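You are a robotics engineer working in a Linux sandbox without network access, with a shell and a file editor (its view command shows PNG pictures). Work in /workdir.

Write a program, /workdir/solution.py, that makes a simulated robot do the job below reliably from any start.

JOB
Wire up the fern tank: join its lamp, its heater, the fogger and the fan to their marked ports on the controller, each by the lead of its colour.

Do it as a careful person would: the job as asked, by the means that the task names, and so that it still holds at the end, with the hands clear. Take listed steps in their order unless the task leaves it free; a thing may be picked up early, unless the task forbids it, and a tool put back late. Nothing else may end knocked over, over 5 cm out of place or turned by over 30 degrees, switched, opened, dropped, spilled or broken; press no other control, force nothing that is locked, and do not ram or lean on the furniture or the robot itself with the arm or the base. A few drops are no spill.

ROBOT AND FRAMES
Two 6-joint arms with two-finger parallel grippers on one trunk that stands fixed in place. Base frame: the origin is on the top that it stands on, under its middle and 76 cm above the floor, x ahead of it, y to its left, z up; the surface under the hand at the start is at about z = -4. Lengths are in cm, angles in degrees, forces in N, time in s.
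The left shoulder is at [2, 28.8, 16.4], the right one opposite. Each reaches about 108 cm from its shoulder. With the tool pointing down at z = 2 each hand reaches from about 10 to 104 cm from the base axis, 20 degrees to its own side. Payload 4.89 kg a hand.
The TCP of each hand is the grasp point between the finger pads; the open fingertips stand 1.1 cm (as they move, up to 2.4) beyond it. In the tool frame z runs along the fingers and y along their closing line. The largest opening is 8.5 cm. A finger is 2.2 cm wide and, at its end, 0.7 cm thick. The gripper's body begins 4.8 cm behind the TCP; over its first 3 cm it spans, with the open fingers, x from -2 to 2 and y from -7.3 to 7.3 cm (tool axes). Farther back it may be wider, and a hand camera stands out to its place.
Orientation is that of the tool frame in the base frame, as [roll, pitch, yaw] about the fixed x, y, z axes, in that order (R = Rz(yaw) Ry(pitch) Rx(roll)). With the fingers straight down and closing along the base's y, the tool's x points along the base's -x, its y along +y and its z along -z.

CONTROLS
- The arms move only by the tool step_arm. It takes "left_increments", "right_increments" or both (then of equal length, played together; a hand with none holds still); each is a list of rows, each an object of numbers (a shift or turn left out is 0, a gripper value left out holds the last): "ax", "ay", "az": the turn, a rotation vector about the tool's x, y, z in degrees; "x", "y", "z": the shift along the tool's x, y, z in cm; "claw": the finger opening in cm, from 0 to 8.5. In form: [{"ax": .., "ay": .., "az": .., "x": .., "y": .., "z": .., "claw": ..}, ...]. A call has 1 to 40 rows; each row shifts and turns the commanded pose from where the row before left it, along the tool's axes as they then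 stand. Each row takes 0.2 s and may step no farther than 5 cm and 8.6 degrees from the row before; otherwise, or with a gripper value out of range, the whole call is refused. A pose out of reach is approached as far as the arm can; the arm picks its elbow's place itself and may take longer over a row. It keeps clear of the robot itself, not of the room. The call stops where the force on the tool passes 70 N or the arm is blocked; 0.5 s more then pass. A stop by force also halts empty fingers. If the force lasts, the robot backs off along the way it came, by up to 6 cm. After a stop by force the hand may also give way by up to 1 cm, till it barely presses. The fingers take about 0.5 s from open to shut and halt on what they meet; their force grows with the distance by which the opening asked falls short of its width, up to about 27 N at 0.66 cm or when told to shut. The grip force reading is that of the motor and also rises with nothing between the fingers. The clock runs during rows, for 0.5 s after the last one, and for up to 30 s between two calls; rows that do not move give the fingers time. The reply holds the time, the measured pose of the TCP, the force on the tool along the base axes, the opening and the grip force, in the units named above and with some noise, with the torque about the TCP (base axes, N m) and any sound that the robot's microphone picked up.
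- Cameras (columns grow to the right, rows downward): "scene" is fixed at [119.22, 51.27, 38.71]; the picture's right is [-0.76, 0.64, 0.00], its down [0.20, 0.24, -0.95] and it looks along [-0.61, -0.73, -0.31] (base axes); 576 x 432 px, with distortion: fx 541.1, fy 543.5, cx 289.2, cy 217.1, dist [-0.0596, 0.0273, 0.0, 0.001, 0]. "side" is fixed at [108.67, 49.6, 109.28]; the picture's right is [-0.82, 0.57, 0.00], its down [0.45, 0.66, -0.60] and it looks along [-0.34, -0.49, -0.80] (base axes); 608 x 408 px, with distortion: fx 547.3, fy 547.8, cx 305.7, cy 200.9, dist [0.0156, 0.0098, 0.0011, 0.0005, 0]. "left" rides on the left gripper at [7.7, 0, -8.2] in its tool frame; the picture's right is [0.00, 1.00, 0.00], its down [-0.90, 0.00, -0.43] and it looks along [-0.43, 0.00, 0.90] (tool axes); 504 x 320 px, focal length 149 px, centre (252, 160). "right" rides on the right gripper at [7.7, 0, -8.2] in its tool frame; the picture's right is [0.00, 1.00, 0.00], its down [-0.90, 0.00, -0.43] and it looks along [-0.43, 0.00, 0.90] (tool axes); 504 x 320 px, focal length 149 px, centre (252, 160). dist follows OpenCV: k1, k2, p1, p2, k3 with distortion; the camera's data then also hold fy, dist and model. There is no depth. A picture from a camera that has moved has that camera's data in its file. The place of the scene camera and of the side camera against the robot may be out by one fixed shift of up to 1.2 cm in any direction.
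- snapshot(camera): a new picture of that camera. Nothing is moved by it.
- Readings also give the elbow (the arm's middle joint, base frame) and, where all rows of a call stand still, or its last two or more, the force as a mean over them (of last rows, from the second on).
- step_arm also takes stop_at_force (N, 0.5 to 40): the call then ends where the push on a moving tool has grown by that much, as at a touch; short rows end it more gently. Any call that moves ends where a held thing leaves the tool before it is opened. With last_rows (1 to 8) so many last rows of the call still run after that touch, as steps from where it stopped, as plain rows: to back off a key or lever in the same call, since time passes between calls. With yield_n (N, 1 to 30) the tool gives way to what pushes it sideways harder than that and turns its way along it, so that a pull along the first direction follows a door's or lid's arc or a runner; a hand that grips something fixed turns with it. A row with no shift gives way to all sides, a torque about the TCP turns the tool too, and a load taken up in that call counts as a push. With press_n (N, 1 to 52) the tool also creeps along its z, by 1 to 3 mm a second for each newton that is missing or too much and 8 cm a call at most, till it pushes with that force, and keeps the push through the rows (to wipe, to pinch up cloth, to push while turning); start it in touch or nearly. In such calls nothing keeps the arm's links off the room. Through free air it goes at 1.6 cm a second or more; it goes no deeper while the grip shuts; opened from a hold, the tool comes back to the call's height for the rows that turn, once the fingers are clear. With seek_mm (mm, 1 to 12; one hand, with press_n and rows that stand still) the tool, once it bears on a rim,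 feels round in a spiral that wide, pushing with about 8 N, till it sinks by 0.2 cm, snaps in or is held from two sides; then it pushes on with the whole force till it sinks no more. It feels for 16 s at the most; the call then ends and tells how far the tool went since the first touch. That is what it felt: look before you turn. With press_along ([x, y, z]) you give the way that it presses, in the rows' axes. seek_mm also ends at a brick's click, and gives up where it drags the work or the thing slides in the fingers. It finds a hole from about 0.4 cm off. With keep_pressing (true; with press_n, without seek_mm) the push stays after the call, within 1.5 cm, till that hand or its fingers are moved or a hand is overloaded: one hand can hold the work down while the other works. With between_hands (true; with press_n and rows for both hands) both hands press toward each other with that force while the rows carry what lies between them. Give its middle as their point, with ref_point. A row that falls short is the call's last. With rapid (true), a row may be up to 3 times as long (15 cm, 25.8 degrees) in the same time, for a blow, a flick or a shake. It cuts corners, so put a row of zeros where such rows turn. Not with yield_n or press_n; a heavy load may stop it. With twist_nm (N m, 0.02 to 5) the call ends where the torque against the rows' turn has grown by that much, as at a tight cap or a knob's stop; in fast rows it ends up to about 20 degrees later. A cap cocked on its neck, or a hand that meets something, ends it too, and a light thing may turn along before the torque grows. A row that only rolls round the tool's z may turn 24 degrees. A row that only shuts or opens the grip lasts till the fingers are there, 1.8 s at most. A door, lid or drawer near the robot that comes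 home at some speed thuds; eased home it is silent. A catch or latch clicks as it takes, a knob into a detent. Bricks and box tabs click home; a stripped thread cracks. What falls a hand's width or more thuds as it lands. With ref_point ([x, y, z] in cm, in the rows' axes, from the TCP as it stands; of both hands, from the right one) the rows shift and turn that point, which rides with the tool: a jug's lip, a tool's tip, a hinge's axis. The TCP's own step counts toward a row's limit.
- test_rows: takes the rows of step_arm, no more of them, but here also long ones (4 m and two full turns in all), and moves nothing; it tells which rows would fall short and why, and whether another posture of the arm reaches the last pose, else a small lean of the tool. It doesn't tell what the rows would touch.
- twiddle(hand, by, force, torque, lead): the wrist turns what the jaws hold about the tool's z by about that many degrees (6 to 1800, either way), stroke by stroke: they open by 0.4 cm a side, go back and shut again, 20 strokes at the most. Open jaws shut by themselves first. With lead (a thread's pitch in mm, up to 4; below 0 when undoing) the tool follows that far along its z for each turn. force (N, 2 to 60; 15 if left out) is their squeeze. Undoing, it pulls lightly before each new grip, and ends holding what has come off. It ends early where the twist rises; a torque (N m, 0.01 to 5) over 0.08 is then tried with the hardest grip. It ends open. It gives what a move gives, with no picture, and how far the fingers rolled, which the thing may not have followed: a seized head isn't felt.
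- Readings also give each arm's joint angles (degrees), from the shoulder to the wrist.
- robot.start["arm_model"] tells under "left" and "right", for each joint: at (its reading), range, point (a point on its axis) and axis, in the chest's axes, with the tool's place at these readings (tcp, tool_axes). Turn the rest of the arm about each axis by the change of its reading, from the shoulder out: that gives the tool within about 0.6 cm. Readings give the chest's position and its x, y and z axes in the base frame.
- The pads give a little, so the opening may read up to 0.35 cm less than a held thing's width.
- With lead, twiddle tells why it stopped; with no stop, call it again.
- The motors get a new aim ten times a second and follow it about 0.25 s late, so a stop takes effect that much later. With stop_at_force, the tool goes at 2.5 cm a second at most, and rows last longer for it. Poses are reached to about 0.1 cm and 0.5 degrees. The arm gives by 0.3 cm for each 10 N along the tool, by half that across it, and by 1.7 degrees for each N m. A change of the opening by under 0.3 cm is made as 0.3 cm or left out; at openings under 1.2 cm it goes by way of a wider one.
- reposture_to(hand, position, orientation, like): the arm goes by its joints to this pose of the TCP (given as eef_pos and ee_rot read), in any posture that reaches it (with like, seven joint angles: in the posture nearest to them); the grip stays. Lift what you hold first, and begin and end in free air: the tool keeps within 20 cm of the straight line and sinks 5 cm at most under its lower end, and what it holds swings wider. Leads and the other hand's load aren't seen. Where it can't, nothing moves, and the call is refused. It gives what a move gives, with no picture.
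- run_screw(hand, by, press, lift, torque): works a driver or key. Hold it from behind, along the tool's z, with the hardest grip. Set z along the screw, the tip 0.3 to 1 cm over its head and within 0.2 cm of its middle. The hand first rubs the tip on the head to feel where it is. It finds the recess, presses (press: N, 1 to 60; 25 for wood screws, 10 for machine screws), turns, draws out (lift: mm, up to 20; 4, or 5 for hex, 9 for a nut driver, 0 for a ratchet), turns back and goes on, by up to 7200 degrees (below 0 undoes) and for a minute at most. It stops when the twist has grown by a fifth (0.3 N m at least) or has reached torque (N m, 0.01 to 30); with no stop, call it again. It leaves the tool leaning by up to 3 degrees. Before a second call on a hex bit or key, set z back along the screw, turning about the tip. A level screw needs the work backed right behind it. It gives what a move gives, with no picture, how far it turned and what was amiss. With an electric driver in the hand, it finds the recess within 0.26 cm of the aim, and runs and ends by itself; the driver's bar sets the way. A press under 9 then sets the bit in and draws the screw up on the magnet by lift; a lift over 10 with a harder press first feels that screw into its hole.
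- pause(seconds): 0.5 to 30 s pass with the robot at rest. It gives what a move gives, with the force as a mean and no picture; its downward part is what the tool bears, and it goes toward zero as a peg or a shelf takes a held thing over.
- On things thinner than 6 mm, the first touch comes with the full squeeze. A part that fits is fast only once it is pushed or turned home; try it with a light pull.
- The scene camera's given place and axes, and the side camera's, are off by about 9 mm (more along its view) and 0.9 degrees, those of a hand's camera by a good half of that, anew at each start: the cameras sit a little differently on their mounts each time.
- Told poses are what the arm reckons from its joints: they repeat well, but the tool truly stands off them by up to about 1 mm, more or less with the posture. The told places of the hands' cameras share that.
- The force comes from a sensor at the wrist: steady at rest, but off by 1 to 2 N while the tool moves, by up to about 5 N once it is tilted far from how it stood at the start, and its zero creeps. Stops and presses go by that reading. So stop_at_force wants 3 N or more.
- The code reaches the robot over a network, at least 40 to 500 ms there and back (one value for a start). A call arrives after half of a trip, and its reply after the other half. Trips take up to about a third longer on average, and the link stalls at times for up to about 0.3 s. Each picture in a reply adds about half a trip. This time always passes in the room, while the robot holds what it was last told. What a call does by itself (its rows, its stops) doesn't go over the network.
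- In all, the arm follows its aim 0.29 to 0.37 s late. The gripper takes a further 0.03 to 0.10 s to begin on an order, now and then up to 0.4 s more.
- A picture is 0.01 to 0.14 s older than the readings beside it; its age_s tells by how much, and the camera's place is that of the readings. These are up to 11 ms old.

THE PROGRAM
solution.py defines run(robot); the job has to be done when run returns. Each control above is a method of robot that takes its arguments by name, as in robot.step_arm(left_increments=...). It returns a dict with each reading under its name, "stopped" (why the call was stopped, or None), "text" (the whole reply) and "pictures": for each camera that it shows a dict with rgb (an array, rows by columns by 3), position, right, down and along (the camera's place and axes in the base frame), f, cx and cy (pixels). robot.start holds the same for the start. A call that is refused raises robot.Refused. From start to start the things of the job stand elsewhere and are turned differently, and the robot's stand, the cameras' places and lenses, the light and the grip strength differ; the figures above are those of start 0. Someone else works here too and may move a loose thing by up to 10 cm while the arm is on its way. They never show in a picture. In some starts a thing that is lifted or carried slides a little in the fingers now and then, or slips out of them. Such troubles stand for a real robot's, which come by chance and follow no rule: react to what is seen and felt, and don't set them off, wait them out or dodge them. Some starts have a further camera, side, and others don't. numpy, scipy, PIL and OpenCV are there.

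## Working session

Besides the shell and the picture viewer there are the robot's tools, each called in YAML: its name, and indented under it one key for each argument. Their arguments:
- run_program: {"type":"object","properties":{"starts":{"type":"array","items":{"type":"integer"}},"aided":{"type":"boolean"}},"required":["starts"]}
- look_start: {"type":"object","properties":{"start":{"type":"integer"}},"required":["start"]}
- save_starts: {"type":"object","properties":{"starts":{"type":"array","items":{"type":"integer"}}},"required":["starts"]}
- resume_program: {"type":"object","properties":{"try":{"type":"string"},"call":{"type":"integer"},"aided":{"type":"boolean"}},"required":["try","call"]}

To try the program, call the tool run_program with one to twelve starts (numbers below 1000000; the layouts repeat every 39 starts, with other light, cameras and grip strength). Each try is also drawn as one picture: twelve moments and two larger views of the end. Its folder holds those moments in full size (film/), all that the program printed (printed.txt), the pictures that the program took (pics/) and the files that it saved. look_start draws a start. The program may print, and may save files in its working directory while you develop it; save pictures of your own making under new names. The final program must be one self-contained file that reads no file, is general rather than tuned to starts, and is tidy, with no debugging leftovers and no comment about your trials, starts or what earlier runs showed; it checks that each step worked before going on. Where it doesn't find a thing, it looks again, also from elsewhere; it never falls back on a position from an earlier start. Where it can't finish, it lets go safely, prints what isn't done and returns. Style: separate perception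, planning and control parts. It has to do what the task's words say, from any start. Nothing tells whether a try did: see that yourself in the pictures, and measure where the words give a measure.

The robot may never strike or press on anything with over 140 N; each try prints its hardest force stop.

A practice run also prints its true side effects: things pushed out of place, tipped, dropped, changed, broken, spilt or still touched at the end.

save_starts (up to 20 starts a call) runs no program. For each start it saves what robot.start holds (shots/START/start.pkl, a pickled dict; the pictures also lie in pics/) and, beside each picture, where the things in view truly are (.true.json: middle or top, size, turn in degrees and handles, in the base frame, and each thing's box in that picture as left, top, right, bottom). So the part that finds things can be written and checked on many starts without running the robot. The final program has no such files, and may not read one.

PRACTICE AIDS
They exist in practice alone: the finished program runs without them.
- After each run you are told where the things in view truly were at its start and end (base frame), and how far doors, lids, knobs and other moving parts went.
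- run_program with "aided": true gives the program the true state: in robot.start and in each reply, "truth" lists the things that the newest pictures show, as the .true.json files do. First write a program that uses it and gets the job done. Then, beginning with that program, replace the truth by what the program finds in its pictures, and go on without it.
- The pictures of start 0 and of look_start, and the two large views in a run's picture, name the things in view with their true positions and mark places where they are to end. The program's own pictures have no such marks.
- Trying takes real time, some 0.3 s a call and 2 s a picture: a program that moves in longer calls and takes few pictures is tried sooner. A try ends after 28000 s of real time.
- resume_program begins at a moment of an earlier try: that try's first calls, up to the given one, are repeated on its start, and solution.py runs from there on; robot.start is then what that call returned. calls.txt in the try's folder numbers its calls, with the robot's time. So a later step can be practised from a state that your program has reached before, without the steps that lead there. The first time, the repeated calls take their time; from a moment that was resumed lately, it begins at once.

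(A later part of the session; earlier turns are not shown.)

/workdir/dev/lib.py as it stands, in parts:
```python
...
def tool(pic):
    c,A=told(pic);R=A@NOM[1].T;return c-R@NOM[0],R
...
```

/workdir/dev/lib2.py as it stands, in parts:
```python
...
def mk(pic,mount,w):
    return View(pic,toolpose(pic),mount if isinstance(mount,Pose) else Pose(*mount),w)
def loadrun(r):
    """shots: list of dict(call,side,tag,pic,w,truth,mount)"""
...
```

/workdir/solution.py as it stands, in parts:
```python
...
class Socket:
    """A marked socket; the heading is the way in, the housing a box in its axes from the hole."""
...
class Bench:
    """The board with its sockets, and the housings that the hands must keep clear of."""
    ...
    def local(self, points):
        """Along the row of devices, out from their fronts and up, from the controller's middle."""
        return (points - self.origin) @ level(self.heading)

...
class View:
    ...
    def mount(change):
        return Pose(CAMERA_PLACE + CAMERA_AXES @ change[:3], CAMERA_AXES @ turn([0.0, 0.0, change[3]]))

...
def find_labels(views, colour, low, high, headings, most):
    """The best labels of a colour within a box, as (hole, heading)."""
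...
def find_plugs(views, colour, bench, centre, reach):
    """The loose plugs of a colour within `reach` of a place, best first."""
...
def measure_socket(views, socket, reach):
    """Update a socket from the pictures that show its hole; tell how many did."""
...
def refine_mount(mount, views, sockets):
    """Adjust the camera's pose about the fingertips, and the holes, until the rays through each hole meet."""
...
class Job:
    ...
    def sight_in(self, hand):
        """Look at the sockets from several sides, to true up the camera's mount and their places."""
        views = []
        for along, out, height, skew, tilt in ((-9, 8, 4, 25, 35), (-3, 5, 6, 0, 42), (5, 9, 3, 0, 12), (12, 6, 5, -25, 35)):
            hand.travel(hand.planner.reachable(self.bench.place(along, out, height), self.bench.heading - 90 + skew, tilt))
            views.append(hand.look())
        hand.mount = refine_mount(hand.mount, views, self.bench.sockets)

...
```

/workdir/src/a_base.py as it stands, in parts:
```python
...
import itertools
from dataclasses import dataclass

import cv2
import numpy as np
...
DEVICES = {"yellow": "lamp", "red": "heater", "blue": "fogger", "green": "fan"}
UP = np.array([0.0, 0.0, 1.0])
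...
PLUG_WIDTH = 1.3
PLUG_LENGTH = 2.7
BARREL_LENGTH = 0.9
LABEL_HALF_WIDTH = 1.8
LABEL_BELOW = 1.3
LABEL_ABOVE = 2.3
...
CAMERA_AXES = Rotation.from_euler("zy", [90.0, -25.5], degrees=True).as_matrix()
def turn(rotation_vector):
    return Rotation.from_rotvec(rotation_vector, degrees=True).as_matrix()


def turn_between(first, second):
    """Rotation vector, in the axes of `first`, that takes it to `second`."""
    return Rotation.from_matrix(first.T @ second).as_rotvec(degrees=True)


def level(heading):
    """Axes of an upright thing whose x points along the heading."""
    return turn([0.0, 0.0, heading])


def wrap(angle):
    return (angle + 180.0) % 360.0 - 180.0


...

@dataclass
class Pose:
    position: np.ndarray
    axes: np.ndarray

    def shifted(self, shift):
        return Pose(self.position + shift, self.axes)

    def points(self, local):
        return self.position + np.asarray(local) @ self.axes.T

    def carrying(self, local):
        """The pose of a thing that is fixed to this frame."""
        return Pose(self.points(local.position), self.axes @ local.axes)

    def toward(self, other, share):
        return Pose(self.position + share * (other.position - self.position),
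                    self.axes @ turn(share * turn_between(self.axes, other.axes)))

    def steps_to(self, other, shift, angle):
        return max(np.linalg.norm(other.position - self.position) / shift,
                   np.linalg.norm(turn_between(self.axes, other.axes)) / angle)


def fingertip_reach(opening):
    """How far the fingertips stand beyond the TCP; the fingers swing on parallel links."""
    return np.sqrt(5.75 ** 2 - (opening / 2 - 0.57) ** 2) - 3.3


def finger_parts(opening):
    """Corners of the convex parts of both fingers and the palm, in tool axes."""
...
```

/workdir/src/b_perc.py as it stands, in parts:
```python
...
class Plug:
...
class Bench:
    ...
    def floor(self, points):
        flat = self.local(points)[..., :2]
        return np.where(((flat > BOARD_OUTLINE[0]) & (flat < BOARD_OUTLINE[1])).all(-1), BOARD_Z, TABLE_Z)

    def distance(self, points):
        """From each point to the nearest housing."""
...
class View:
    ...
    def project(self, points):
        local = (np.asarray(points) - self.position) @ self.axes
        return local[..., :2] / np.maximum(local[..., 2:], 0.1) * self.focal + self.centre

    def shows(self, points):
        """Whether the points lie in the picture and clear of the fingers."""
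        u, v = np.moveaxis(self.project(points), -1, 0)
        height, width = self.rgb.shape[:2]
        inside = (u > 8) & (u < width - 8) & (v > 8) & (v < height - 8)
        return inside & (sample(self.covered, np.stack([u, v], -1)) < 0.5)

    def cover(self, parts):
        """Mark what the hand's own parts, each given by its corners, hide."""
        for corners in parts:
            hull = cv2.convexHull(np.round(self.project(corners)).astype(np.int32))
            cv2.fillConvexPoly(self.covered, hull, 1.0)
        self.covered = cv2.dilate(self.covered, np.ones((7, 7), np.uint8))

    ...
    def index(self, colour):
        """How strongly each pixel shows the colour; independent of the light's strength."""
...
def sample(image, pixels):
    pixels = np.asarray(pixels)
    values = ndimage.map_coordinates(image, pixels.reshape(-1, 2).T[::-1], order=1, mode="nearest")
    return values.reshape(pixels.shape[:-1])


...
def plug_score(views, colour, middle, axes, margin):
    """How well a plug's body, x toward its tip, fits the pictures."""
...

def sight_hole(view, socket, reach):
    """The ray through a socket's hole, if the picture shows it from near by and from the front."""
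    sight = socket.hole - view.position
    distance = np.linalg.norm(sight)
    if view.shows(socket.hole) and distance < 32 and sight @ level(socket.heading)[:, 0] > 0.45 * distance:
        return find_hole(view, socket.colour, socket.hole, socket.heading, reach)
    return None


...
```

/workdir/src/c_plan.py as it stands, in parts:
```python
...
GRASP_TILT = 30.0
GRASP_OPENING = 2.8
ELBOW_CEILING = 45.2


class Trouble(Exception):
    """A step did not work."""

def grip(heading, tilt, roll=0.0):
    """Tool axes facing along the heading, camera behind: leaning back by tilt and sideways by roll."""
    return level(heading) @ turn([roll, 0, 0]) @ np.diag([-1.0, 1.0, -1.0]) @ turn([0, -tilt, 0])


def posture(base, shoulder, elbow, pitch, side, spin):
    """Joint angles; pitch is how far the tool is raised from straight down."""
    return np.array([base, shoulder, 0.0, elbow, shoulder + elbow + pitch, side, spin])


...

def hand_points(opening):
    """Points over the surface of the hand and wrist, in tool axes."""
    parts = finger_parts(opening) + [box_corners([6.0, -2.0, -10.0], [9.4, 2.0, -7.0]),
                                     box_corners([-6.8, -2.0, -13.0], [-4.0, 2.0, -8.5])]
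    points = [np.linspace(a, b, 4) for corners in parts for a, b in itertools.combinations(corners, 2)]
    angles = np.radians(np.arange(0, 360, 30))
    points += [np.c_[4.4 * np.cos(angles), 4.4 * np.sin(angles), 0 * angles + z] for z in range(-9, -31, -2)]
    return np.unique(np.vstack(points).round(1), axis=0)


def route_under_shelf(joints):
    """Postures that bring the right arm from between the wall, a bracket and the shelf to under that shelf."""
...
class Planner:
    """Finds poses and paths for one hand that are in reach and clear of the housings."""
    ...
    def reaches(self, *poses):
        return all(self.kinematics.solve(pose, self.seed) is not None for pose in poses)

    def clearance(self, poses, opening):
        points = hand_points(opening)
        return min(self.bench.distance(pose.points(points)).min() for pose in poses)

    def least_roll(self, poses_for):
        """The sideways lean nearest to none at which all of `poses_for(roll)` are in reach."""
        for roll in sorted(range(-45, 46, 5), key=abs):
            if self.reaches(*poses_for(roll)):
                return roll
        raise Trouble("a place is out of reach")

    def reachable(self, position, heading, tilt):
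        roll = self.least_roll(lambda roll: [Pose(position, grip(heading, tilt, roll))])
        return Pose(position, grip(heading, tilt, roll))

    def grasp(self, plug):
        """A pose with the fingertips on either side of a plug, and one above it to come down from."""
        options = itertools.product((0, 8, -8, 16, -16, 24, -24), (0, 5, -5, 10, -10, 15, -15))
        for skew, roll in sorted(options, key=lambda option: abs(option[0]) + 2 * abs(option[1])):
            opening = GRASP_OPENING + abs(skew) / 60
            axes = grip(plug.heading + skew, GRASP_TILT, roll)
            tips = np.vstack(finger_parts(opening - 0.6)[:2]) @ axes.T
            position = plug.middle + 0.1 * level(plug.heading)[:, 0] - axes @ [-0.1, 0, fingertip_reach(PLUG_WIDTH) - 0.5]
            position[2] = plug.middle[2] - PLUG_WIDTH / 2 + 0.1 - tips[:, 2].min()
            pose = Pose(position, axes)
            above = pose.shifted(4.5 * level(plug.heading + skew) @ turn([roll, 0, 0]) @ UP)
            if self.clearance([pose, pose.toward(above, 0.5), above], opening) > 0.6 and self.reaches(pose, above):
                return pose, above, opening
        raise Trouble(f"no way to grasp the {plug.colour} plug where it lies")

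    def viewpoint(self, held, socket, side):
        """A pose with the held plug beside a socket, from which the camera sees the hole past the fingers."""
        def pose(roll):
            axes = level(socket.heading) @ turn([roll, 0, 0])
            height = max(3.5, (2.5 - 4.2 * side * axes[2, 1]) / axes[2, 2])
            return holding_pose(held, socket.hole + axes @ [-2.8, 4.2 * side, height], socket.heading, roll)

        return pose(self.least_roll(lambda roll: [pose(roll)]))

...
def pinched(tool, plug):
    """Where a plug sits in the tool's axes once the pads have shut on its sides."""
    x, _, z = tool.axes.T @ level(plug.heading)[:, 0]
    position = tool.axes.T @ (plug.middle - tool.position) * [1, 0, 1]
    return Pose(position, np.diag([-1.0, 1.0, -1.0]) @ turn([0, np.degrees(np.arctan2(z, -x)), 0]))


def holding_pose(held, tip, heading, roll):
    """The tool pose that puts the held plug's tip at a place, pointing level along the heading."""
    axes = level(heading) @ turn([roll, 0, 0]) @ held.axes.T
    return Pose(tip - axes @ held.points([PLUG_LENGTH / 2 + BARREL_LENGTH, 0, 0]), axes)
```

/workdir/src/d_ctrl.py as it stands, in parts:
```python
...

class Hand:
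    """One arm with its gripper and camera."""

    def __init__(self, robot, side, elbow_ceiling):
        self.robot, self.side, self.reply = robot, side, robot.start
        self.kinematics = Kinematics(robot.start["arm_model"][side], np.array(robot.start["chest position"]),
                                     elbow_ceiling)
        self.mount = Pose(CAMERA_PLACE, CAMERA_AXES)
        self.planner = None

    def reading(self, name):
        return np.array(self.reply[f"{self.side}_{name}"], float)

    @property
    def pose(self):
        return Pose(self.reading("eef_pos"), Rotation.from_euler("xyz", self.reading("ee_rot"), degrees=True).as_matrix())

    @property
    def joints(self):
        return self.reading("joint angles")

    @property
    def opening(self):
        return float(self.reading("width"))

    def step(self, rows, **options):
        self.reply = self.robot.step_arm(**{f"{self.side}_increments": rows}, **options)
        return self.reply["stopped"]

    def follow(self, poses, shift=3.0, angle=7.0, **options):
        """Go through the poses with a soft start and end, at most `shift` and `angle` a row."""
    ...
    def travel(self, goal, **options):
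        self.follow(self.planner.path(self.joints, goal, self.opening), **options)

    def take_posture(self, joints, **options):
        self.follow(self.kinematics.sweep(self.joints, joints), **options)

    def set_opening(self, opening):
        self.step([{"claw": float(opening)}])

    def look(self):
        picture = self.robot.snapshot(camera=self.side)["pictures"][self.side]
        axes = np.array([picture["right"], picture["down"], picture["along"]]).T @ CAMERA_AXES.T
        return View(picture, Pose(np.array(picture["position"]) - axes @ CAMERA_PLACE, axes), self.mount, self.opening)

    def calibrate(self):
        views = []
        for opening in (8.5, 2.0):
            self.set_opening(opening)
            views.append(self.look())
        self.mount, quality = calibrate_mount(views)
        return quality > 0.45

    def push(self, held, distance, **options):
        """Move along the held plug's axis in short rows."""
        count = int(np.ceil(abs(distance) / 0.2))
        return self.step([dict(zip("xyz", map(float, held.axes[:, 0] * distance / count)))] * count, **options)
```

```bash
cd /workdir; mkdir -p old && cp -r src old/src_022 && python - <<'E'
import re
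p='src/b_perc.py';s=open(p).read()
s=s.replace('''def sight_hole(view, socket, reach):''','''def find_litter(views, colour, bench, centre, reach):
    """Places on the ground, within `reach` of a place, that leads of the other colours cover."""
    x, y = np.meshgrid(*(np.arange(c - reach, c + reach, 0.25) for c in centre[:2]))
    ground = np.c_[x.ravel(), y.ravel(), np.zeros(x.size)]
    ground[:, 2] = bench.floor(ground) + CABLE_WIDTH / 2
    covered = [view.shows(ground) & (sample(view.index(other), view.project(ground)) > 0.42)
               for view in views for other in DEVICES if other != colour]
    return ground[np.any(covered, 0) & (bench.distance(ground) > 0.5)]


def slip_in_fingers(view, colour, held):
    """How far the held plug shows off its supposed place, square to the line of sight."""
    plug = view.tool.carrying(held)
    across = np.cross(plug.position - view.position, plug.axes[:, 1])
    across /= np.linalg.norm(across)
    shifts = np.arange(-1.2, 1.21, 0.05)
    scores = [np.mean([plug_score([view], colour, plug.position + shift * across, plug.axes @ turn([0, pitch, 0]), 0.12)
                       for pitch in (-4, 4)]) for shift in shifts]
    return shifts[np.argmax(scores)]


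def sight_hole(view, socket, reach):''')
open(p,'w').write(s)
p='src/a_base.py';s=open(p).read()
s=s.replace("BARREL_LENGTH = 0.9\n","BARREL_LENGTH = 0.9\nCABLE_WIDTH = 0.4\n")
open(p,'w').write(s)
E
cat > dev/inh.py <<'E'
exec(open('/workdir/dev/lib2.py').read())
nom=pinched(Pose(np.zeros(3),grip(0,30)),Plug('',grip(0,30)@[.25,0,2.3],0,0))
for r in sys.argv[1:]:
    S,T=loadrun(r);out=[]
    for e in S:
        if not(1.1<e['w']<1.5) or e['mount'] is None: continue
        v=mk(e['pic'],e['mount'],e['w']);c=v.tool.points(nom.position)
        P=[t for t in e['truth'] if 'barrel' in t['name']]
        if not P: continue
        t=min(P,key=lambda t:np.linalg.norm(t['centre']-c));col=t['name'].split()[0]
        A=v.tool.axes@nom.axes;across=np.cross(c-v.position,A[:,1]);across/=np.linalg.norm(across)
        d=(t['centre']+.15*A[:,0]-c)@across;b=slip_in_fingers(v,col,nom)
        out.append(f'{e["call"]}{col[0]} {d:.2f}/{b-d:+.2f}')
    print(r,'  '.join(out))
E
python dev/inh.py 022_start1 022_start15 021_start15 021_start1 019_start2
```

```text
022_start1 57r 0.03/-0.03  59r 0.05/-0.10  61r 0.04/-0.04  63r -0.00/+1.05  80y -0.22/+0.02  83y -0.15/-0.10  85y -0.17/-0.03  87y -0.11/-0.14  108y 0.09/-0.14  110y 0.02/-0.02  112y 0.12/-0.07  114y 0.07/-0.07  131r 0.11/-0.16  133r 0.05/-0.05  135r 0.07/-0.07  137r 0.12/+0.93  154g 0.19/-0.14  157g 0.19/-0.14  159g 0.12/-0.12  175g -0.00/-0.10  177g 0.06/-0.16  179g -0.01/-0.04  181g 0.05/-0.15  202b -0.31/-0.14  205b -0.27/-0.23  207b -0.33/-0.17  209b -0.36/-0.09  211b -0.38/-0.02  213b -0.38/+0.03  230b 0.12/-0.07  232b 0.12/-0.12  234b 0.16/-0.11  236b 0.07/-0.02  253g 0.19/-0.19  255g 0.16/-0.11  257g 0.12/-0.07  259g 0.08/+0.02
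022_start15 57r 0.00/+0.10  59r 0.05/+0.00  61r 0.02/+0.03  63r -0.03/+1.18  80y 0.08/+0.12  83y 0.08/-0.03  85y -0.00/+0.05  87y -0.01/+1.21  108y 0.75/+0.15  110y 0.82/+0.18  112y 0.84/-0.04  114y 0.83/+0.17
021_start15 57g 0.08/+0.07  59g 0.04/-0.04  61g 0.09/-0.04  63g 0.03/+1.17  80b -0.41/+0.11  82b -0.39/-0.01  84b -0.37/-0.03  86b -0.43/+0.08  103r -0.04/+0.04  105r 0.00/-0.05  107r 0.01/-0.06  109r -0.10/+0.10  126y -0.02/+0.12  128y -0.05/+0.05  130y -0.09/+0.04  132y 0.01/+1.19  153y 0.18/-0.03  155y 0.16/+0.04  157y 0.15/+0.15  159y 0.10/+0.15  176r 0.04/+0.01  178r 0.11/-0.01  180r 0.03/+0.02  182r 0.04/+1.11
021_start1 57g -0.08/+0.08  59g 0.00/-0.00  61g -0.09/-0.06  63g -0.05/-0.05  84b -0.49/-0.01  86b -0.47/-0.08  88b -0.46/-0.14  90b -0.55/+0.05  107r -0.05/+0.00  109r -0.08/-0.02  111r -0.12/+0.02  113r -0.04/+1.09  130y 0.05/+0.00  132y 0.08/-0.13  134y 0.06/-0.11  136y 0.07/-0.17
019_start2 53g 0.10/-0.10  55g 0.07/-0.17  57g 0.01/-0.16  59g -0.01/-0.04  78b -0.01/-0.09  80b -0.10/-0.10  82b -0.11/-0.14  84b -0.06/-0.04  101r 0.17/-0.17  103r 0.11/-0.16  105r 0.10/-0.15  107r 0.04/-0.04
```

```bash
cd /workdir; python - <<'E'
p='src/a_base.py';s=open(p).read()
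s=s.replace("from dataclasses import dataclass\n","from dataclasses import dataclass\nfrom functools import lru_cache\n")
open(p,'w').write(s)

p='src/c_plan.py';s=open(p).read()
a=s.index("    def grasp(self, plug):");b=s.index("    def viewpoint(")
s=s[:a]+'''    def grasp(self, plug, litter=(), square_only=False):
        """The best way to take a plug; where another lead lies beside it, the fingertips stay above that."""
        beside = np.abs((np.reshape(litter, (-1, 3)) - plug.middle) @ level(plug.heading) - [-0.3, 0, 0])
        crowded = np.sum((beside[:, 0] < 1.3) & (beside[:, 1] < 2.0)) > 3
        options = itertools.product((0, 8, -8, 16, -16, 24, -24), range(-25, 26, 5), np.arange(GRASP_TILT, -31, -15))
        for skew, roll, tilt in sorted(options, key=lambda o: abs(o[0]) + 2 * abs(o[1]) + 2 * (GRASP_TILT - o[2])):
            square = not crowded and abs(skew) <= 8 and abs(roll) <= 10 and tilt == GRASP_TILT
            if square_only and not square:
                continue
            opening = GRASP_OPENING + abs(skew) / 60
            axes = grip(plug.heading + skew, tilt, roll)
            tips = np.vstack(finger_parts(opening - 0.6)[:2]) @ axes.T
            position = plug.middle + 0.1 * level(plug.heading)[:, 0] - axes @ [-0.1, 0, fingertip_reach(PLUG_WIDTH) - 0.5]
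            position[2] = plug.middle[2] - PLUG_WIDTH / 2 + 0.1 + crowded * CABLE_WIDTH - tips[:, 2].min()
            pose = Pose(position, axes)
            above = pose.shifted(4.5 * level(plug.heading + skew) @ turn([roll, 0, 0]) @ UP)
            if self.clearance([pose, pose.toward(above, 0.5), above], opening) > 0.6 and self.reaches(pose, above):
                return Grasp(pose, above, opening, square)
        return None

    def resting_pose(self, held, near, heading, view, litter):
        """A pose that lays the held plug on clear ground near a place, where it can be taken squarely."""
        along = np.clip(self.bench.local(near)[0], -42, 20) + np.arange(-4, 11, 2)
        places = np.array([self.bench.place(a, out, 0) for a in along for out in (7, 9, 11, 13, 22, 24, 26, 28)])
        places[:, 2] = self.bench.floor(places) + PLUG_WIDTH / 2
        room = np.linalg.norm(places[:, None] - litter, axis=2).min(1, initial=3.5)
        costs = np.linalg.norm((places - near)[:, :2], axis=1) - 12 * room + 15 * ~view.shows(places)
        options = itertools.product(range(len(places)), (0, 30, -30, 60, -60, 90, -90, 135, -135))
        for k, change in sorted(options, key=lambda o: costs[o[0]] + abs(o[1]) / 10)[:120]:
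            axes = level(heading + change) @ held.axes.T
            pose = Pose(places[k] - axes @ held.position, axes)
            poses = pose, pose.shifted(5 * UP)
            if (self.clearance(poses, GRASP_OPENING) > 1.5 and self.reaches(*poses)
                    and self.grasp(Plug("", places[k], heading + change, 1.0), square_only=True)):
                return pose
        raise Trouble("there is no room to lay the plug down")

'''+s[b:]
s=s.replace('''def grip(heading, tilt, roll=0.0):''','''@dataclass
class Grasp:
    """Only a square grasp holds a plug well enough to push it home."""
    pose: Pose
    above: Pose
    opening: float
    square: bool


def grip(heading, tilt, roll=0.0):''')
s=s.replace("def hand_points(opening):","@lru_cache\ndef hand_points(opening):")
s=s.replace('''    def reachable(self, position, heading, tilt):
        roll = self.least_roll(lambda roll: [Pose(position, grip(heading, tilt, roll))])
        return Pose(position, grip(heading, tilt, roll))
''','''    def reachable(self, position, heading, tilt):
        """A pose in reach at the position, or else as little nearer to the robot as it takes."""
        for back, roll in itertools.product(range(0, 25, 4), ROLLS):
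            pose = Pose(position - back * level(self.bench.heading)[:, 0], grip(heading, tilt, roll))
            if self.reaches(pose):
                return pose
        raise Trouble("a place is out of reach")
''')
s=s.replace("for roll in sorted(range(-45, 46, 5), key=abs):","for roll in ROLLS:")
s=s.replace("ELBOW_CEILING = 45.2\n","ELBOW_CEILING = 45.2\nROLLS = sorted(range(-45, 46, 5), key=abs)\n")
open(p,'w').write(s)

p='src/d_ctrl.py';s=open(p).read()
s=s.replace("        self.planner = None\n","        self.planner = None\n        self.held = None\n")
s=s.replace('''    def step(self, rows, **options):''','''    @property
    def holds_plug(self):
        return self.held is not None and abs(self.opening - PLUG_WIDTH) < 0.25

    def step(self, rows, **options):''')
s=s.replace('''    def push(self, held, distance, **options):
        """Move along the held plug's axis in short rows."""
        count = int(np.ceil(abs(distance) / 0.2))
        return self.step([dict(zip("xyz", map(float, held.axes[:, 0] * distance / count)))] * count, **options)''','''    def push_home(self):
        """Push along the held plug's axis until it resists; tell whether it was heard to snap in."""
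        self.step([dict(zip("xyz", map(float, 0.2 * self.held.axes[:, 0])))] * 22, stop_at_force=PUSH_FORCE)
        return "snap" in str(self.reply.get("heard"))''')
s=s.replace('''class Hand:''','''PUSH_FORCE = 28.0
PUSH_OFFSETS = [(0, 0), (0, -0.35), (0, 0.35), (0.35, 0), (-0.35, 0)]
TRIES = 8


class Hand:''')
open(p,'w').write(s)
E
cat > src/e_job.py <<'E'


class Job:
    """The right hand plugs in the tank, which is out of the left one's reach; the left hand does the rest."""

    def __init__(self, robot):
        self.left = Hand(robot, "left", np.inf)
        self.right = Hand(robot, "right", ELBOW_CEILING)
        self.bench = None

    def wire(self):
        self.survey()
        left, right, ports, inlets, place = self.left, self.right, self.bench.ports, self.bench.inlets, self.bench.place
        self.park_left()
        self.bring_in_right()
        self.connect(right, inlets["red"], place(19, 11, 0))
        self.connect(right, inlets["yellow"], place(19, 11, 0))
        self.park_right()
        left.follow([Pose(np.array([48.0, 10.0, 22.0]), grip(-90, 10))])
        self.connect(left, ports["yellow"], place(-21, 11, 0))
        self.connect(left, ports["red"], place(-25, 11, 0))
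        self.draw_out("green", place(-42, 13, 0))
        self.connect(left, ports["green"], place(-15, 11, 0))
        self.draw_out("blue", place(-32, 9, 0))
        self.connect(left, inlets["blue"], place(-32, 9, 0))
        self.connect(left, ports["blue"], place(-15, 11, 0))
        self.connect(left, inlets["green"], place(-38, 11, 0))
        self.park_left()

    def survey(self):
        hand = self.left
        hand.follow([Pose(np.array([55.0, 12.0, 20.0]), grip(-90, 0))])
        hand.calibrate()
        views = []
        for x in (45.0, 62.0, 79.0):
            hand.follow([Pose(np.array([x, 2.0, 12.0]), grip(-90, 42))])
            views.append(hand.look())
        labels = {colour: [Socket(colour, *label) for label in find_labels(views, colour, [15, -45, -1.2], [110, -8, 15], [-90], 2)]
                  for colour in DEVICES}
        self.bench = Bench(labels)
        hand.planner = Planner(hand.kinematics, self.bench, hand.joints)
        self.sight_in(hand)

    def sight_in(self, hand):
        """Look at the sockets from several sides, to true up the camera's mount and their places."""
        views = []
        for along, out, height, skew, tilt in ((-9, 8, 4, 25, 35), (-3, 5, 6, 0, 42), (5, 9, 3, 0, 12), (12, 6, 5, -25, 35)):
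            hand.travel(hand.planner.reachable(self.bench.place(along, out, height), self.bench.heading - 90 + skew, tilt))
            views.append(hand.look())
        hand.mount = refine_mount(hand.mount, views, self.bench.sockets)

    def park_left(self):
        self.left.follow([Pose(np.array([48.0, 10.0, 22.0]), grip(-90, 10)), Pose(np.array([45.0, 55.0, 28.0]), grip(0, 0))])

    def bring_in_right(self):
        hand = self.right
        for k, joints in enumerate(route_under_shelf(hand.joints)):
            hand.take_posture(joints, shift=2.5, angle=4.0)
            if k == 0:
                hand.set_opening(2.0)
        hand.calibrate()
        hand.planner = Planner(hand.kinematics, self.bench, hand.joints)
        self.sight_in(hand)

    def park_right(self):
        hand = self.right
        hand.travel(hand.planner.reachable(self.bench.place(12, 10, 20), self.bench.heading - 90, 30))
        for base in (18, -4):
            hand.take_posture(posture(base, 50, 58, 50, 90, 114))

    def connect(self, hand, socket, near):
        self.handle(hand, socket.colour, near, lambda square: self.insert(hand, socket, square))

    def draw_out(self, colour, rest):
        """Pull a lead by its near end until its far end is out from under the tank's leads."""
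        hand, bench = self.left, self.bench

        def pull(_):
            axes = grip(bench.heading + 180, GRASP_TILT)
            hand.follow([Pose(bench.place(-42, max(bench.local(hand.pose.position)[1] + 5, 9), 10), axes)], 1.5)
            hand.follow([Pose(bench.place(-47, 18, 33), axes)], 1.5)
            hand.follow([Pose(bench.place(-43, 22, 14), grip(bench.heading - 110, GRASP_TILT))], 2.0)
            self.lay_down(hand, rest, bench.heading - 100)

        self.handle(hand, colour, bench.place(-33, 9, 0), pull)

    def handle(self, hand, colour, near, action):
        """Pick up the loose plug nearest to a place and do something with it; start afresh after a mishap."""
        for _ in range(TRIES):
            try:
                plug, views = self.find(hand, colour, near)
                near = plug.middle
                return action(self.pick(hand, plug, views))
            except Trouble as trouble:
                print(f"{colour} lead: {trouble}")
                if hand.held is not None:
                    near = self.let_go(hand)
        raise Trouble(f"gave up on the {colour} lead")

    def find(self, hand, colour, near):
        """The loose plug nearest to a place, looked for there first and then farther and farther off."""
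        along, out, _ = self.bench.local(near)
        for shift, lane in ((0, max(out - 2, 9)), (0, 24), (-16, 9), (16, 9), (-16, 24), (16, 24), (-32, 14), (32, 14)):
            middle, views = np.clip(along + shift, -40, 14), []
            stations = [self.bench.place(middle + side, min(lane, 26), 8) for side in (-5, 5)]
            for station in sorted(stations, key=lambda place: np.linalg.norm(place - hand.pose.position)):
                hand.travel(hand.planner.reachable(station, self.bench.heading - 90, 12))
                views.append(hand.look())
            plugs = find_plugs(views, colour, self.bench, np.mean(stations, 0), 20)
            if plugs:
                return min(plugs[:2], key=lambda plug: np.linalg.norm(plug.middle - near)), views
        raise Trouble("no loose plug is in sight")

    def pick(self, hand, plug, views):
        """Take a plug and lift it; tell whether the grasp is square."""
        for look in range(4):
            grasp = hand.planner.grasp(plug, find_litter(views[-1:], plug.colour, self.bench, plug.middle, 4))
            if grasp is None:
                raise Trouble("the plug cannot be taken where it lies")
            if look == 3 or look and hand.pose.steps_to(grasp.above, 1.0, 8.0) < 1:
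                break
            hand.travel(grasp.above)
            if abs(hand.opening - grasp.opening) > 0.3:
                hand.set_opening(grasp.opening)
            views = [hand.look()]
            seen = find_plugs(views, plug.colour, self.bench, plug.middle, 4)
            if not seen:
                raise Trouble("the plug is no longer where it lay")
            plug = seen[0]
        hand.follow([grasp.pose.toward(grasp.above, 0.5), grasp.pose.toward(grasp.above, 0.2)], 1.5)
        hand.follow([grasp.pose], 0.3, stop_at_force=5)
        hand.set_opening(0)
        hand.held = pinched(hand.pose, plug)
        if not hand.holds_plug:
            hand.release(grasp.above)
            raise Trouble("the fingers missed the plug")
        hand.follow([grasp.above], 1.5)
        return grasp.square and abs(slip_in_fingers(hand.look(), plug.colour, hand.held)) < SLIP_LIMIT

    def insert(self, hand, socket, square):
        def at(offset, roll):
            return holding_pose(hand.held, socket.hole + level(socket.heading) @ offset, socket.heading, roll)

        if not square:
            raise Trouble("the plug needs a better grasp")
        rise = socket.hole[2] + 6 - hand.pose.position[2]
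        if rise > 8:
            heading = np.degrees(np.arctan2(*hand.pose.carrying(hand.held).axes[1::-1, 0]))
            hand.travel(hand.planner.reachable(hand.pose.position + [2, 0.5, rise], heading, GRASP_TILT))
        roll = hand.planner.least_roll(lambda roll: [at([1.2, 0, 0], roll), at([-3, 0, 3], roll)])
        views = []
        viewpoints = [hand.planner.viewpoint(hand.held, socket, side) for side in (-1, 1)]
        for pose in sorted(viewpoints, key=lambda p: np.linalg.norm(p.position - hand.pose.position)):
            hand.travel(pose, shift=2.0)
            views.append(hand.look())
        if not measure_socket(views, socket, 1.5):
            raise Trouble(f"the hole of the {socket.name} is not in sight")
        if abs(slip_in_fingers(views[-1], socket.colour, hand.held)) > SLIP_LIMIT:
            raise Trouble("the plug has slid in the fingers")
        approach = [at([-2.5, 0, 2.0], roll), at([-1.7, 0, 0.3], roll)]
        for across, up in PUSH_OFFSETS:
            hand.follow([*approach, at([-1.0, across, up], roll)], 1.2)
            if hand.push_home():
                socket.filled = True
                hand.release(at([-1.5, 0, 3.5], roll), 2.4)
                return
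            approach = [at([-1.2, across, up], roll)]
        hand.follow([*approach, at([-3, 0, 3], roll)], 1.2)
        raise Trouble(f"the plug does not go into the {socket.name}")

    def lay_down(self, hand, near, heading):
        """Lay the held plug on clear ground near a place, and tell where."""
        along, out, _ = self.bench.local(near)
        hand.travel(hand.planner.reachable(self.bench.place(along, max(out, 11), 7), heading, 15), shift=2.0)
        view = hand.look()
        litter = find_litter([view], hand.colour, self.bench, near, 25)
        pose = hand.planner.resting_pose(hand.held, near, heading, view, litter)
        hand.travel(pose.shifted(2.5 * UP), shift=2.0)
        hand.follow([pose.shifted(0.1 * UP)], 0.5, stop_at_force=5)
        place = hand.pose.points(hand.held.position)
        hand.release(pose.shifted(5 * UP))
        return place

    def let_go(self, hand):
        """Free the hand of whatever it still holds, and tell where the plug should now be."""
        plug = hand.pose.carrying(hand.held)
        if hand.opening < 0.2:
            hand.release(hand.pose)
            return plug.position
        return self.lay_down(hand, plug.position, np.degrees(np.arctan2(*plug.axes[1::-1, 0])))


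def run(robot):
    Job(robot).wire()
E
python - <<'E'
p='/workdir/src/d_ctrl.py';s=open(p).read()
s=s.replace("        self.held = None\n","        self.held, self.colour = None, None\n")
s=s.replace('''    def look(self):''','''    def release(self, retreat, opening=GRASP_OPENING):
        self.set_opening(opening)
        self.held = None
        self.follow([retreat], 1.5)

    def look(self):''')
s=s.replace("TRIES = 8","SLIP_LIMIT = 0.33\nTRIES = 8")
open(p,'w').write(s)
p='/workdir/src/e_job.py';s=open(p).read()
s=s.replace("hand.held = pinched(hand.pose, plug)","hand.held, hand.colour = pinched(hand.pose, plug), plug.colour")
open(p,'w').write(s)
E
cat > dev/spy.py <<'E'


# ---- development harness ----
import pickle,traceback,time
np.set_printoptions(precision=1,suppress=True,linewidth=170)
def _f(a): return ','.join(f'{v:.1f}' for v in np.ravel(a))
class Spy:
    def __init__(s,r): s.r=r;s.start=r.start;s.Refused=r.Refused;s.log=[];s.T={};s.truth=[];s.tag='';s.t=0;s.job=None;s.inh=None;s.dev={}
    def __getattr__(s,n):
        def f(**k):
            o=getattr(s.r,n)(**k);s.log.append((n,k,o,s.tag));s.truth=o.get('truth',[]);s.t=o.get('t',s.t)
            for t in s.truth:
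                s.T[t['name']]=t
                if t['name'] in('fogger','airing fan','controller','fern tank','climate set board'):
                    c=np.append(t['centre'],t['yaw']);p=s.dev.setdefault(t['name'],c)
                    if np.abs(c-p)[:3].max()>.9 or abs(wrap(c[3]-p[3]))>4: print(f' MOVED #{len(s.log)}',s.tag,t['name'],_f(c-p));s.dev[t['name']]=c
            if n=='step_arm':
                if o.get('heard') or o['stopped'] or 'leant' in o['text']:
                    if not('stop_at_force' in k and o.get('heard')=='snap'): print(f' ! #{len(s.log)}',s.tag,o.get('heard') or '',str(o['stopped'] or '').replace('stopped in ','')[:60],'leant'*('leant' in o['text']))
                h=s.job and(s.job.left if 'left_increments' in k else s.job.right)
                if h and h.held is not None:
                    P=Pose(np.array(o[h.side+'_eef_pos']),Rotation.from_euler('xyz',o[h.side+'_ee_rot'],degrees=True).as_matrix()).carrying(h.held);t=_near(s,h.colour,P.position)
                    if t:
                        e=np.append((t['centre']-P.position)@P.axes,t['tilt']-np.degrees(np.arccos(P.axes[2,0])))
                        if 'stop_at_force' not in k and np.abs((e-(s.inh if s.inh is not None else 0))/[.45,.3,.25,6]).max()>1: print(f' SLID #{len(s.log)}',s.tag,_f(e));s.inh=e
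                        if s.inh is None: s.inh=e
                elif h: s.inh=None
            return o
        return f
def _near(spy,c,p):
    P=[t for t in spy.truth if t['name']==c+' barrel plug']
    return min(P,key=lambda t:np.linalg.norm(t['centre']-p)) if P else None
def _wrap(cls,name,after=None):
    f=getattr(cls,name)
    def g(self,*a,**k):
        old=SPY.tag;SPY.tag=name
        try: r=f(self,*a,**k)
        finally: SPY.tag=old
        if after: after(self,a,r)
        return r
    setattr(cls,name,g)
_run=run
def run(robot):
    global SPY
    SPY=spy=Spy(robot);S={'views':[],'notes':[]}
    look=Hand.look
    def look2(h):
        v=look(h);S['views'].append((len(spy.log),h.side,spy.tag,v.position,v.axes,h.opening));return v
    Hand.look=look2
    def note(*a): S['notes'].append(f'#{len(spy.log)} {spy.t:.0f}s '+' '.join(map(str,a)))
    def made(j,a,r): spy.job=j
    def found(j,a,r):
        p=r[0];t=_near(spy,p.colour,p.middle);e=t and (t['centre']-p.middle)@level(p.heading)
        note('found',p.colour,_f(j.bench.local(p.middle)[:2]),f'{wrap(p.heading-j.bench.heading):.0f} sc {p.score:.2f}',t and (_f(e),t['tilt']))
        if t and(np.abs(e).max()>.5 or abs(t['tilt']-90)>5): print(' ODD',S['notes'][-1])
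    def picked(j,a,r): note('held',r,_f(a[0].held.position),a[0].opening,spy.inh is not None and _f(spy.inh))
    def inserted(j,a,r):
        s=a[1];t=_near(spy,s.colour,s.hole);note('in',s.name,t and (_f((t['centre']-s.hole)@level(s.heading)),t['tilt']))
    def sighted(j,a,r):
        t=spy.T.get('controller');S['bench']=(j.bench.origin,j.bench.heading)
        if t: note('sighted',a[0].side,_f(a[0].mount.position),_f(turn_between(CAMERA_AXES,a[0].mount.axes)),'ports',_f((np.mean([s.hole for s in j.bench.ports.values()],0)-t['centre'])@level(t['yaw']-180)-[0,5,-.1]))
    _wrap(Job,'__init__',made);_wrap(Job,'sight_in',sighted);_wrap(Job,'lay_down',lambda j,a,r:note('laid',_f(j.bench.local(r))))
    _wrap(Job,'find',found);_wrap(Job,'pick',picked);_wrap(Job,'insert',inserted)
    try: _run(spy)
    except Exception: print(traceback.format_exc()[-400:])
    finally:
        print('end',spy.t,'s',len(spy.log),'calls; filled',spy.job.bench and sum(s.filled for s in spy.job.bench.sockets))
        open('notes.txt','w').write('\n'.join(S['notes'])+'\n')
        pickle.dump((spy.log,S),open('log.pkl','wb'))
E
dev/mk; python -c "import ast;ast.parse(open('/workdir/solution.py').read())"; python -m pyflakes solution.py 2>/dev/null | head
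```

```text
(no output)
```

run_program:
  starts: [15,0,2,11]
  aided: true

```text
start 15: the program ran to its end; ended at 553 s after 301 calls; force stops 0; side effects: none; picture: runs/023_start15/film.png
truly, at the start (base frame, cm): blue lead middle [61.4, -17.0, -2.7]; blue barrel plug middle [87.5, -18.3, -2.3], turned 77.0 degrees; blue barrel plug middle [35.4, -15.7, -2.3], turned -82.0 degrees; yellow lead middle [65.6, -13.8, -2.7]; yellow barrel plug middle [91.6, -15.1, -2.3], turned 81.0 degrees; yellow barrel plug middle [39.5, -12.5, -2.3], turned -81.0 degrees; green lead middle [61.7, -10.2, -2.7]; green barrel plug middle [87.8, -11.5, -2.3], turned 85.0 degrees; green barrel plug middle [35.7, -8.9, -2.3], turned -84.0 degrees; red lead middle [65.9, -7.0, -2.7]; red barrel plug middle [92.0, -8.4, -2.3], turned 83.0 degrees; red barrel plug middle [39.9, -5.7, -2.3], turned -78.0 degrees; fogger middle [43.0, -25.3, 6.0], turned 177.0 degrees; airing fan middle [30.5, -24.7, 3.9], turned 177.0 degrees; climate set board middle [63.3, -18.3, -1.2], turned 177.0 degrees; controller middle [70.9, -26.7, 0.5], turned 177.0 degrees
truly, at the end (base frame, cm): blue lead middle [58.3, -8.1, -1.5]; blue barrel plug middle [73.5, -20.6, 0.4], turned 177.0 degrees; blue barrel plug middle [43.3, -19.1, 0.0], turned 177.0 degrees; yellow lead middle [85.4, -8.9, 2.8]; yellow barrel plug middle [88.2, -21.1, 13.4], turned -7.0 degrees; yellow barrel plug middle [78.0, -20.8, 0.4], turned 30.0 degrees; green lead middle [48.4, -8.6, -1.8]; green barrel plug middle [64.5, -20.1, 0.4], turned -149.0 degrees; green barrel plug middle [30.8, -18.5, -0.1], turned 91.0 degrees; red lead middle [77.9, -7.7, -1.9]; red barrel plug middle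 [88.2, -21.1, -0.4], turned -11.0 degrees; red barrel plug middle [69.0, -20.4, 0.4], turned 40.0 degrees; fern tank middle [93.4, -27.8, 6.5], turned 177.0 degrees; dial middle [120.0, -41.0, 16.8], turned to 0.0 degrees (shut 0.0, open 355.0); kitchen timer middle [120.0, -41.0, 13.7], turned -180.0 degrees; yellow t-shirt middle [88.0, -46.0, -0.8], its own corners (two of the hem, then the upper outer ends) [[87.5, -38.1, -3.9], [88.3, -45.3, -3.9], [78.1, -50.9, -3.9], [95.6, -40.5, -3.9]], the middle of its top edge [85.7, -54.3, -3.5], 20% lying open
truly, parts that move: dial turns from 0 (shut) to 355 (open) degrees: 0 at the start, 0 to 0 on the way, 0 at the end
yellow lead: the plug needs a better grasp
 SLID #76 lay_down -0.3,0.1,0.1,-29.8
 SLID #78 lay_down -0.3,0.0,0.0,-0.2
 SLID #161 lay_down -0.2,-0.0,0.1,-28.5
 SLID #163 lay_down -0.2,0.0,-0.0,-0.3
 SLID #202 lay_down -0.1,-0.0,0.1,-27.2
 SLID #204 lay_down -0.1,0.0,-0.0,-2.9
 SLID #206 lay_down -0.2,-0.1,0.6,-21.4
blue lead: the plug needs a better grasp
 SLID #219 lay_down 0.1,0.0,0.1,-35.5
 SLID #221 lay_down 0.1,0.0,0.1,-3.9
blue lead: the plug needs a better grasp
 SLID #236 lay_down 0.1,0.1,0.0,-31.6
 SLID #238 lay_down 0.1,0.0,0.0,-1.9
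end 552.9 s 301 calls; filled 8

start 0: the program ran to its end; ended at 478 s after 261 calls; force stops 0; side effects: none; picture: runs/023_start0/film.png
truly, at the start (base frame, cm): blue lead middle [65.7, -17.1, -2.7]; blue barrel plug middle [91.8, -17.3, -2.3], turned 80.0 degrees; blue barrel plug middle [39.6, -17.0, -2.3], turned -79.0 degrees; yellow lead middle [69.8, -13.7, -2.7]; yellow barrel plug middle [95.8, -13.9, -2.3], turned 83.0 degrees; yellow barrel plug middle [43.7, -13.6, -2.3], turned -79.0 degrees; green lead middle [65.7, -10.3, -2.7]; green barrel plug middle [91.8, -10.5, -2.3], turned 87.0 degrees; green barrel plug middle [39.7, -10.2, -2.3], turned -81.0 degrees; red lead middle [69.8, -7.0, -2.7]; red barrel plug middle [95.9, -7.1, -2.3], turned 86.0 degrees; red barrel plug middle [43.7, -6.8, -2.3], turned -76.0 degrees; fogger middle [47.7, -26.2, 6.0], turned 180.0 degrees; airing fan middle [35.2, -26.1, 3.9], turned 180.0 degrees; climate set board middle [67.7, -18.3, -1.2], turned 180.0 degrees; controller middle [75.7, -26.4, 0.5], turned 180.0 degrees
truly, at the end (base frame, cm): blue lead middle [62.3, -8.7, -1.6]; blue barrel plug middle [77.8, -20.4, 0.4], turned -180.0 degrees; blue barrel plug middle [47.6, -20.5, 0.0], turned -180.0 degrees; yellow lead middle [89.1, -8.1, 2.9]; yellow barrel plug middle [92.6, -20.2, 13.4], turned -2.0 degrees; yellow barrel plug middle [82.3, -20.4, 0.3], turned 160.0 degrees; green lead middle [52.2, -9.7, -1.8]; green barrel plug middle [68.8, -20.4, 0.4], turned -95.0 degrees; green barrel plug middle [35.1, -20.5, 0.0], turned 44.0 degrees; red lead middle [81.5, -7.4, -1.8]; red barrel plug middle [92.6, -20.2, -0.4], turned -1.0 degrees; red barrel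 plug middle [73.3, -20.4, 0.4], turned 35.0 degrees; fern tank middle [98.1, -26.7, 6.5], turned -180.0 degrees; dial middle [125.0, -41.0, 16.8], turned to 0.0 degrees (shut 0.0, open 355.0); kitchen timer middle [125.0, -41.0, 13.7], turned -180.0 degrees; yellow t-shirt middle [92.9, -46.0, -0.8], its own corners (two of the hem, then the upper outer ends) [[92.5, -38.1, -3.9], [93.3, -45.3, -3.9], [83.1, -50.9, -3.9], [100.6, -40.5, -3.9]], the middle of its top edge [90.7, -54.4, -3.5], 20% lying open
truly, parts that move: kitchen scale tare button slides from 0 (shut) to 2 (open) mm: -0 at the start, -0 to -0 on the way, -0 at the end; dial turns from 0 (shut) to 355 (open) degrees: 0 at the start, 0 to 0 on the way, 0 at the end
yellow lead: the plug needs a better grasp
 SLID #72 lay_down 0.2,-0.1,-0.0,-29.9
 SLID #74 lay_down 0.1,-0.1,0.0,-0.0
 SLID #157 lay_down 0.1,0.1,0.0,-30.1
 SLID #159 lay_down -0.0,0.0,0.0,1.2
 SLID #196 lay_down 0.0,-0.0,0.0,-28.3
 SLID #198 lay_down -0.0,-0.1,0.1,-2.1
end 477.5 s 261 calls; filled 8

start 2: the program ran to its end; ended at 421 s after 261 calls; force stops 0; side effects: none; picture: runs/023_start2/film.png
truly, at the start (base frame, cm): blue lead middle [66.7, -17.6, -2.7]; blue barrel plug middle [92.8, -17.2, -2.3], turned 58.0 degrees; blue barrel plug middle [40.6, -17.9, -2.3], turned -68.0 degrees; yellow lead middle [70.7, -14.1, -2.7]; yellow barrel plug middle [96.7, -13.8, -2.3], turned 74.0 degrees; yellow barrel plug middle [44.6, -14.5, -2.3], turned -64.0 degrees; green lead middle [66.6, -10.7, -2.7]; green barrel plug middle [92.7, -10.4, -2.3], turned 84.0 degrees; green barrel plug middle [40.6, -11.1, -2.3], turned -57.0 degrees; red lead middle [70.6, -7.3, -2.7]; red barrel plug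 middle [96.7, -7.0, -2.3], turned 84.0 degrees; red barrel plug middle [44.5, -7.7, -2.3], turned -36.0 degrees; fogger middle [49.0, -26.6, 6.0], turned 178.0 degrees; airing fan middle [36.3, -27.2, 3.9], turned -179.0 degrees; climate set board middle [68.7, -18.7, -1.2], turned -179.0 degrees; controller middle [76.8, -26.6, 0.5], turned -179.0 degrees
truly, at the end (base frame, cm): blue lead middle [63.3, -8.8, -1.5]; blue barrel plug middle [79.0, -20.3, 0.4], turned -179.0 degrees; blue barrel plug middle [49.0, -20.7, 0.0], turned 180.0 degrees; yellow lead middle [90.3, -7.9, 2.9]; yellow barrel plug middle [93.8, -20.0, 13.4], turned -1.0 degrees; yellow barrel plug middle [83.5, -20.3, 0.3], turned 164.0 degrees; green lead middle [53.2, -10.0, -1.7]; green barrel plug middle [70.0, -20.5, 0.4], turned -12.0 degrees; green barrel plug middle [36.2, -21.0, 0.0], turned -52.0 degrees; red lead middle [82.5, -7.3, -1.9]; red barrel plug middle [93.7, -20.0, -0.4], turned -1.0 degrees; red barrel plug middle [74.5, -20.4, 0.4], turned 20.0 degrees; fern tank middle [99.3, -26.3, 6.5], turned -179.0 degrees; dial middle [125.0, -41.0, 16.8], turned to 0.0 degrees (shut 0.0, open 355.0); kitchen timer middle [125.0, -41.0, 13.7], turned -180.0 degrees; yellow t-shirt middle [92.9, -46.0, -0.8], its own corners (two of the hem, then the upper outer ends) [[92.5, -38.1, -3.9], [93.3, -45.3, -3.9], [83.1, -50.9, -3.9], [100.6, -40.5, -3.9]], the middle of its top edge [90.7, -54.4, -3.5], 20% lying open
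truly, parts that move: dial turns from 0 (shut) to 355 (open) degrees: 0 at the start, 0 to 0 on the way, 0 at the end
yellow lead: the plug needs a better grasp
 SLID #72 lay_down -0.0,0.0,0.1,-29.5
 SLID #74 lay_down 0.0,-0.0,0.1,1.1
 SLID #157 lay_down 0.1,0.0,-0.0,-25.0
 SLID #159 lay_down 0.1,-0.0,-0.0,4.7
 ! #160 lay_down  row 7 (left hand): the force on the tool changed by as much  
 SLID #196 lay_down 0.1,-0.0,-0.0,-23.8
 SLID #198 lay_down 0.1,-0.1,-0.1,-1.9
 SLID #200 lay_down 0.1,-0.2,0.5,-21.1
end 421.2 s 261 calls; filled 8

start 11: the program ran to its end; ended at 528 s after 265 calls; force stops 0; side effects: none; picture: runs/023_start11/film.png
truly, at the start (base frame, cm): blue lead middle [66.4, -17.0, -2.7]; blue barrel plug middle [92.5, -18.3, -2.3], turned 77.0 degrees; blue barrel plug middle [40.4, -15.7, -2.3], turned -81.0 degrees; yellow lead middle [70.6, -13.8, -2.7]; yellow barrel plug middle [96.6, -15.1, -2.3], turned 81.0 degrees; yellow barrel plug middle [44.5, -12.5, -2.3], turned -81.0 degrees; green lead middle [66.7, -10.2, -2.7]; green barrel plug middle [92.8, -11.5, -2.3], turned 85.0 degrees; green barrel plug middle [40.7, -9.0, -2.3], turned -84.0 degrees; red lead middle [70.9, -7.0, -2.7]; red barrel plug middle [96.9, -8.3, -2.3], turned 83.0 degrees; red barrel plug middle [44.9, -5.8, -2.3], turned -78.0 degrees; airing fan middle [35.5, -24.7, 3.9], turned 177.0 degrees; fogger middle [48.0, -25.3, 6.0], turned 177.0 degrees; climate set board middle [68.3, -18.3, -1.2], turned 177.0 degrees; controller middle [75.9, -26.7, 0.5], turned 177.0 degrees
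truly, at the end (base frame, cm): blue lead middle [63.5, -8.1, -1.5]; blue barrel plug middle [78.5, -20.5, 0.4], turned 177.0 degrees; blue barrel plug middle [48.3, -19.0, 0.0], turned 177.0 degrees; yellow lead middle [90.3, -8.8, 3.0]; yellow barrel plug middle [93.3, -21.1, 13.4], turned -6.0 degrees; yellow barrel plug middle [83.0, -20.8, 0.4], turned 175.0 degrees; green lead middle [53.4, -8.5, -1.7]; green barrel plug middle [69.5, -20.1, 0.4], turned -117.0 degrees; green barrel plug middle [35.8, -18.4, 0.0], turned -24.0 degrees; red lead middle [82.8, -7.8, -1.8]; red barrel plug middle [93.3, -21.1, -0.4], turned -5.0 degrees; red barrel plug middle [74.0, -20.3, 0.4], turned 38.0 degrees; fern tank middle [98.4, -27.8, 6.5], turned 177.0 degrees; dial middle [125.0, -41.0, 16.8], turned to 0.0 degrees (shut 0.0, open 355.0); kitchen timer middle [125.0, -41.0, 13.7], turned -180.0 degrees; yellow t-shirt middle [93.0, -46.0, -0.8], its own corners (two of the hem, then the upper outer ends) [[92.5, -38.1, -3.9], [93.3, -45.3, -3.9], [83.1, -50.9, -3.9], [100.6, -40.5, -3.9]], the middle of its top edge [90.7, -54.3, -3.5], 20% lying open
truly, parts that move: kitchen scale tare button slides from 0 (shut) to 2 (open) mm: -0 at the start, -0 to -0 on the way, -0 at the end; dial turns from 0 (shut) to 355 (open) degrees: 0 at the start, 0 to 0 on the way, 0 at the end
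yellow lead: the plug needs a better grasp
 SLID #76 lay_down -0.4,0.0,-0.0,-30.0
 SLID #78 lay_down -0.4,-0.0,0.0,0.2
 SLID #161 lay_down 0.1,-0.0,-0.1,-28.2
 SLID #163 lay_down 0.1,-0.0,-0.0,2.0
 SLID #200 lay_down 0.2,-0.0,0.0,-26.0
 SLID #202 lay_down 0.3,-0.0,0.0,0.2
 SLID #204 lay_down 0.4,-0.3,0.5,-21.0
end 527.9 s 265 calls; filled 8
```

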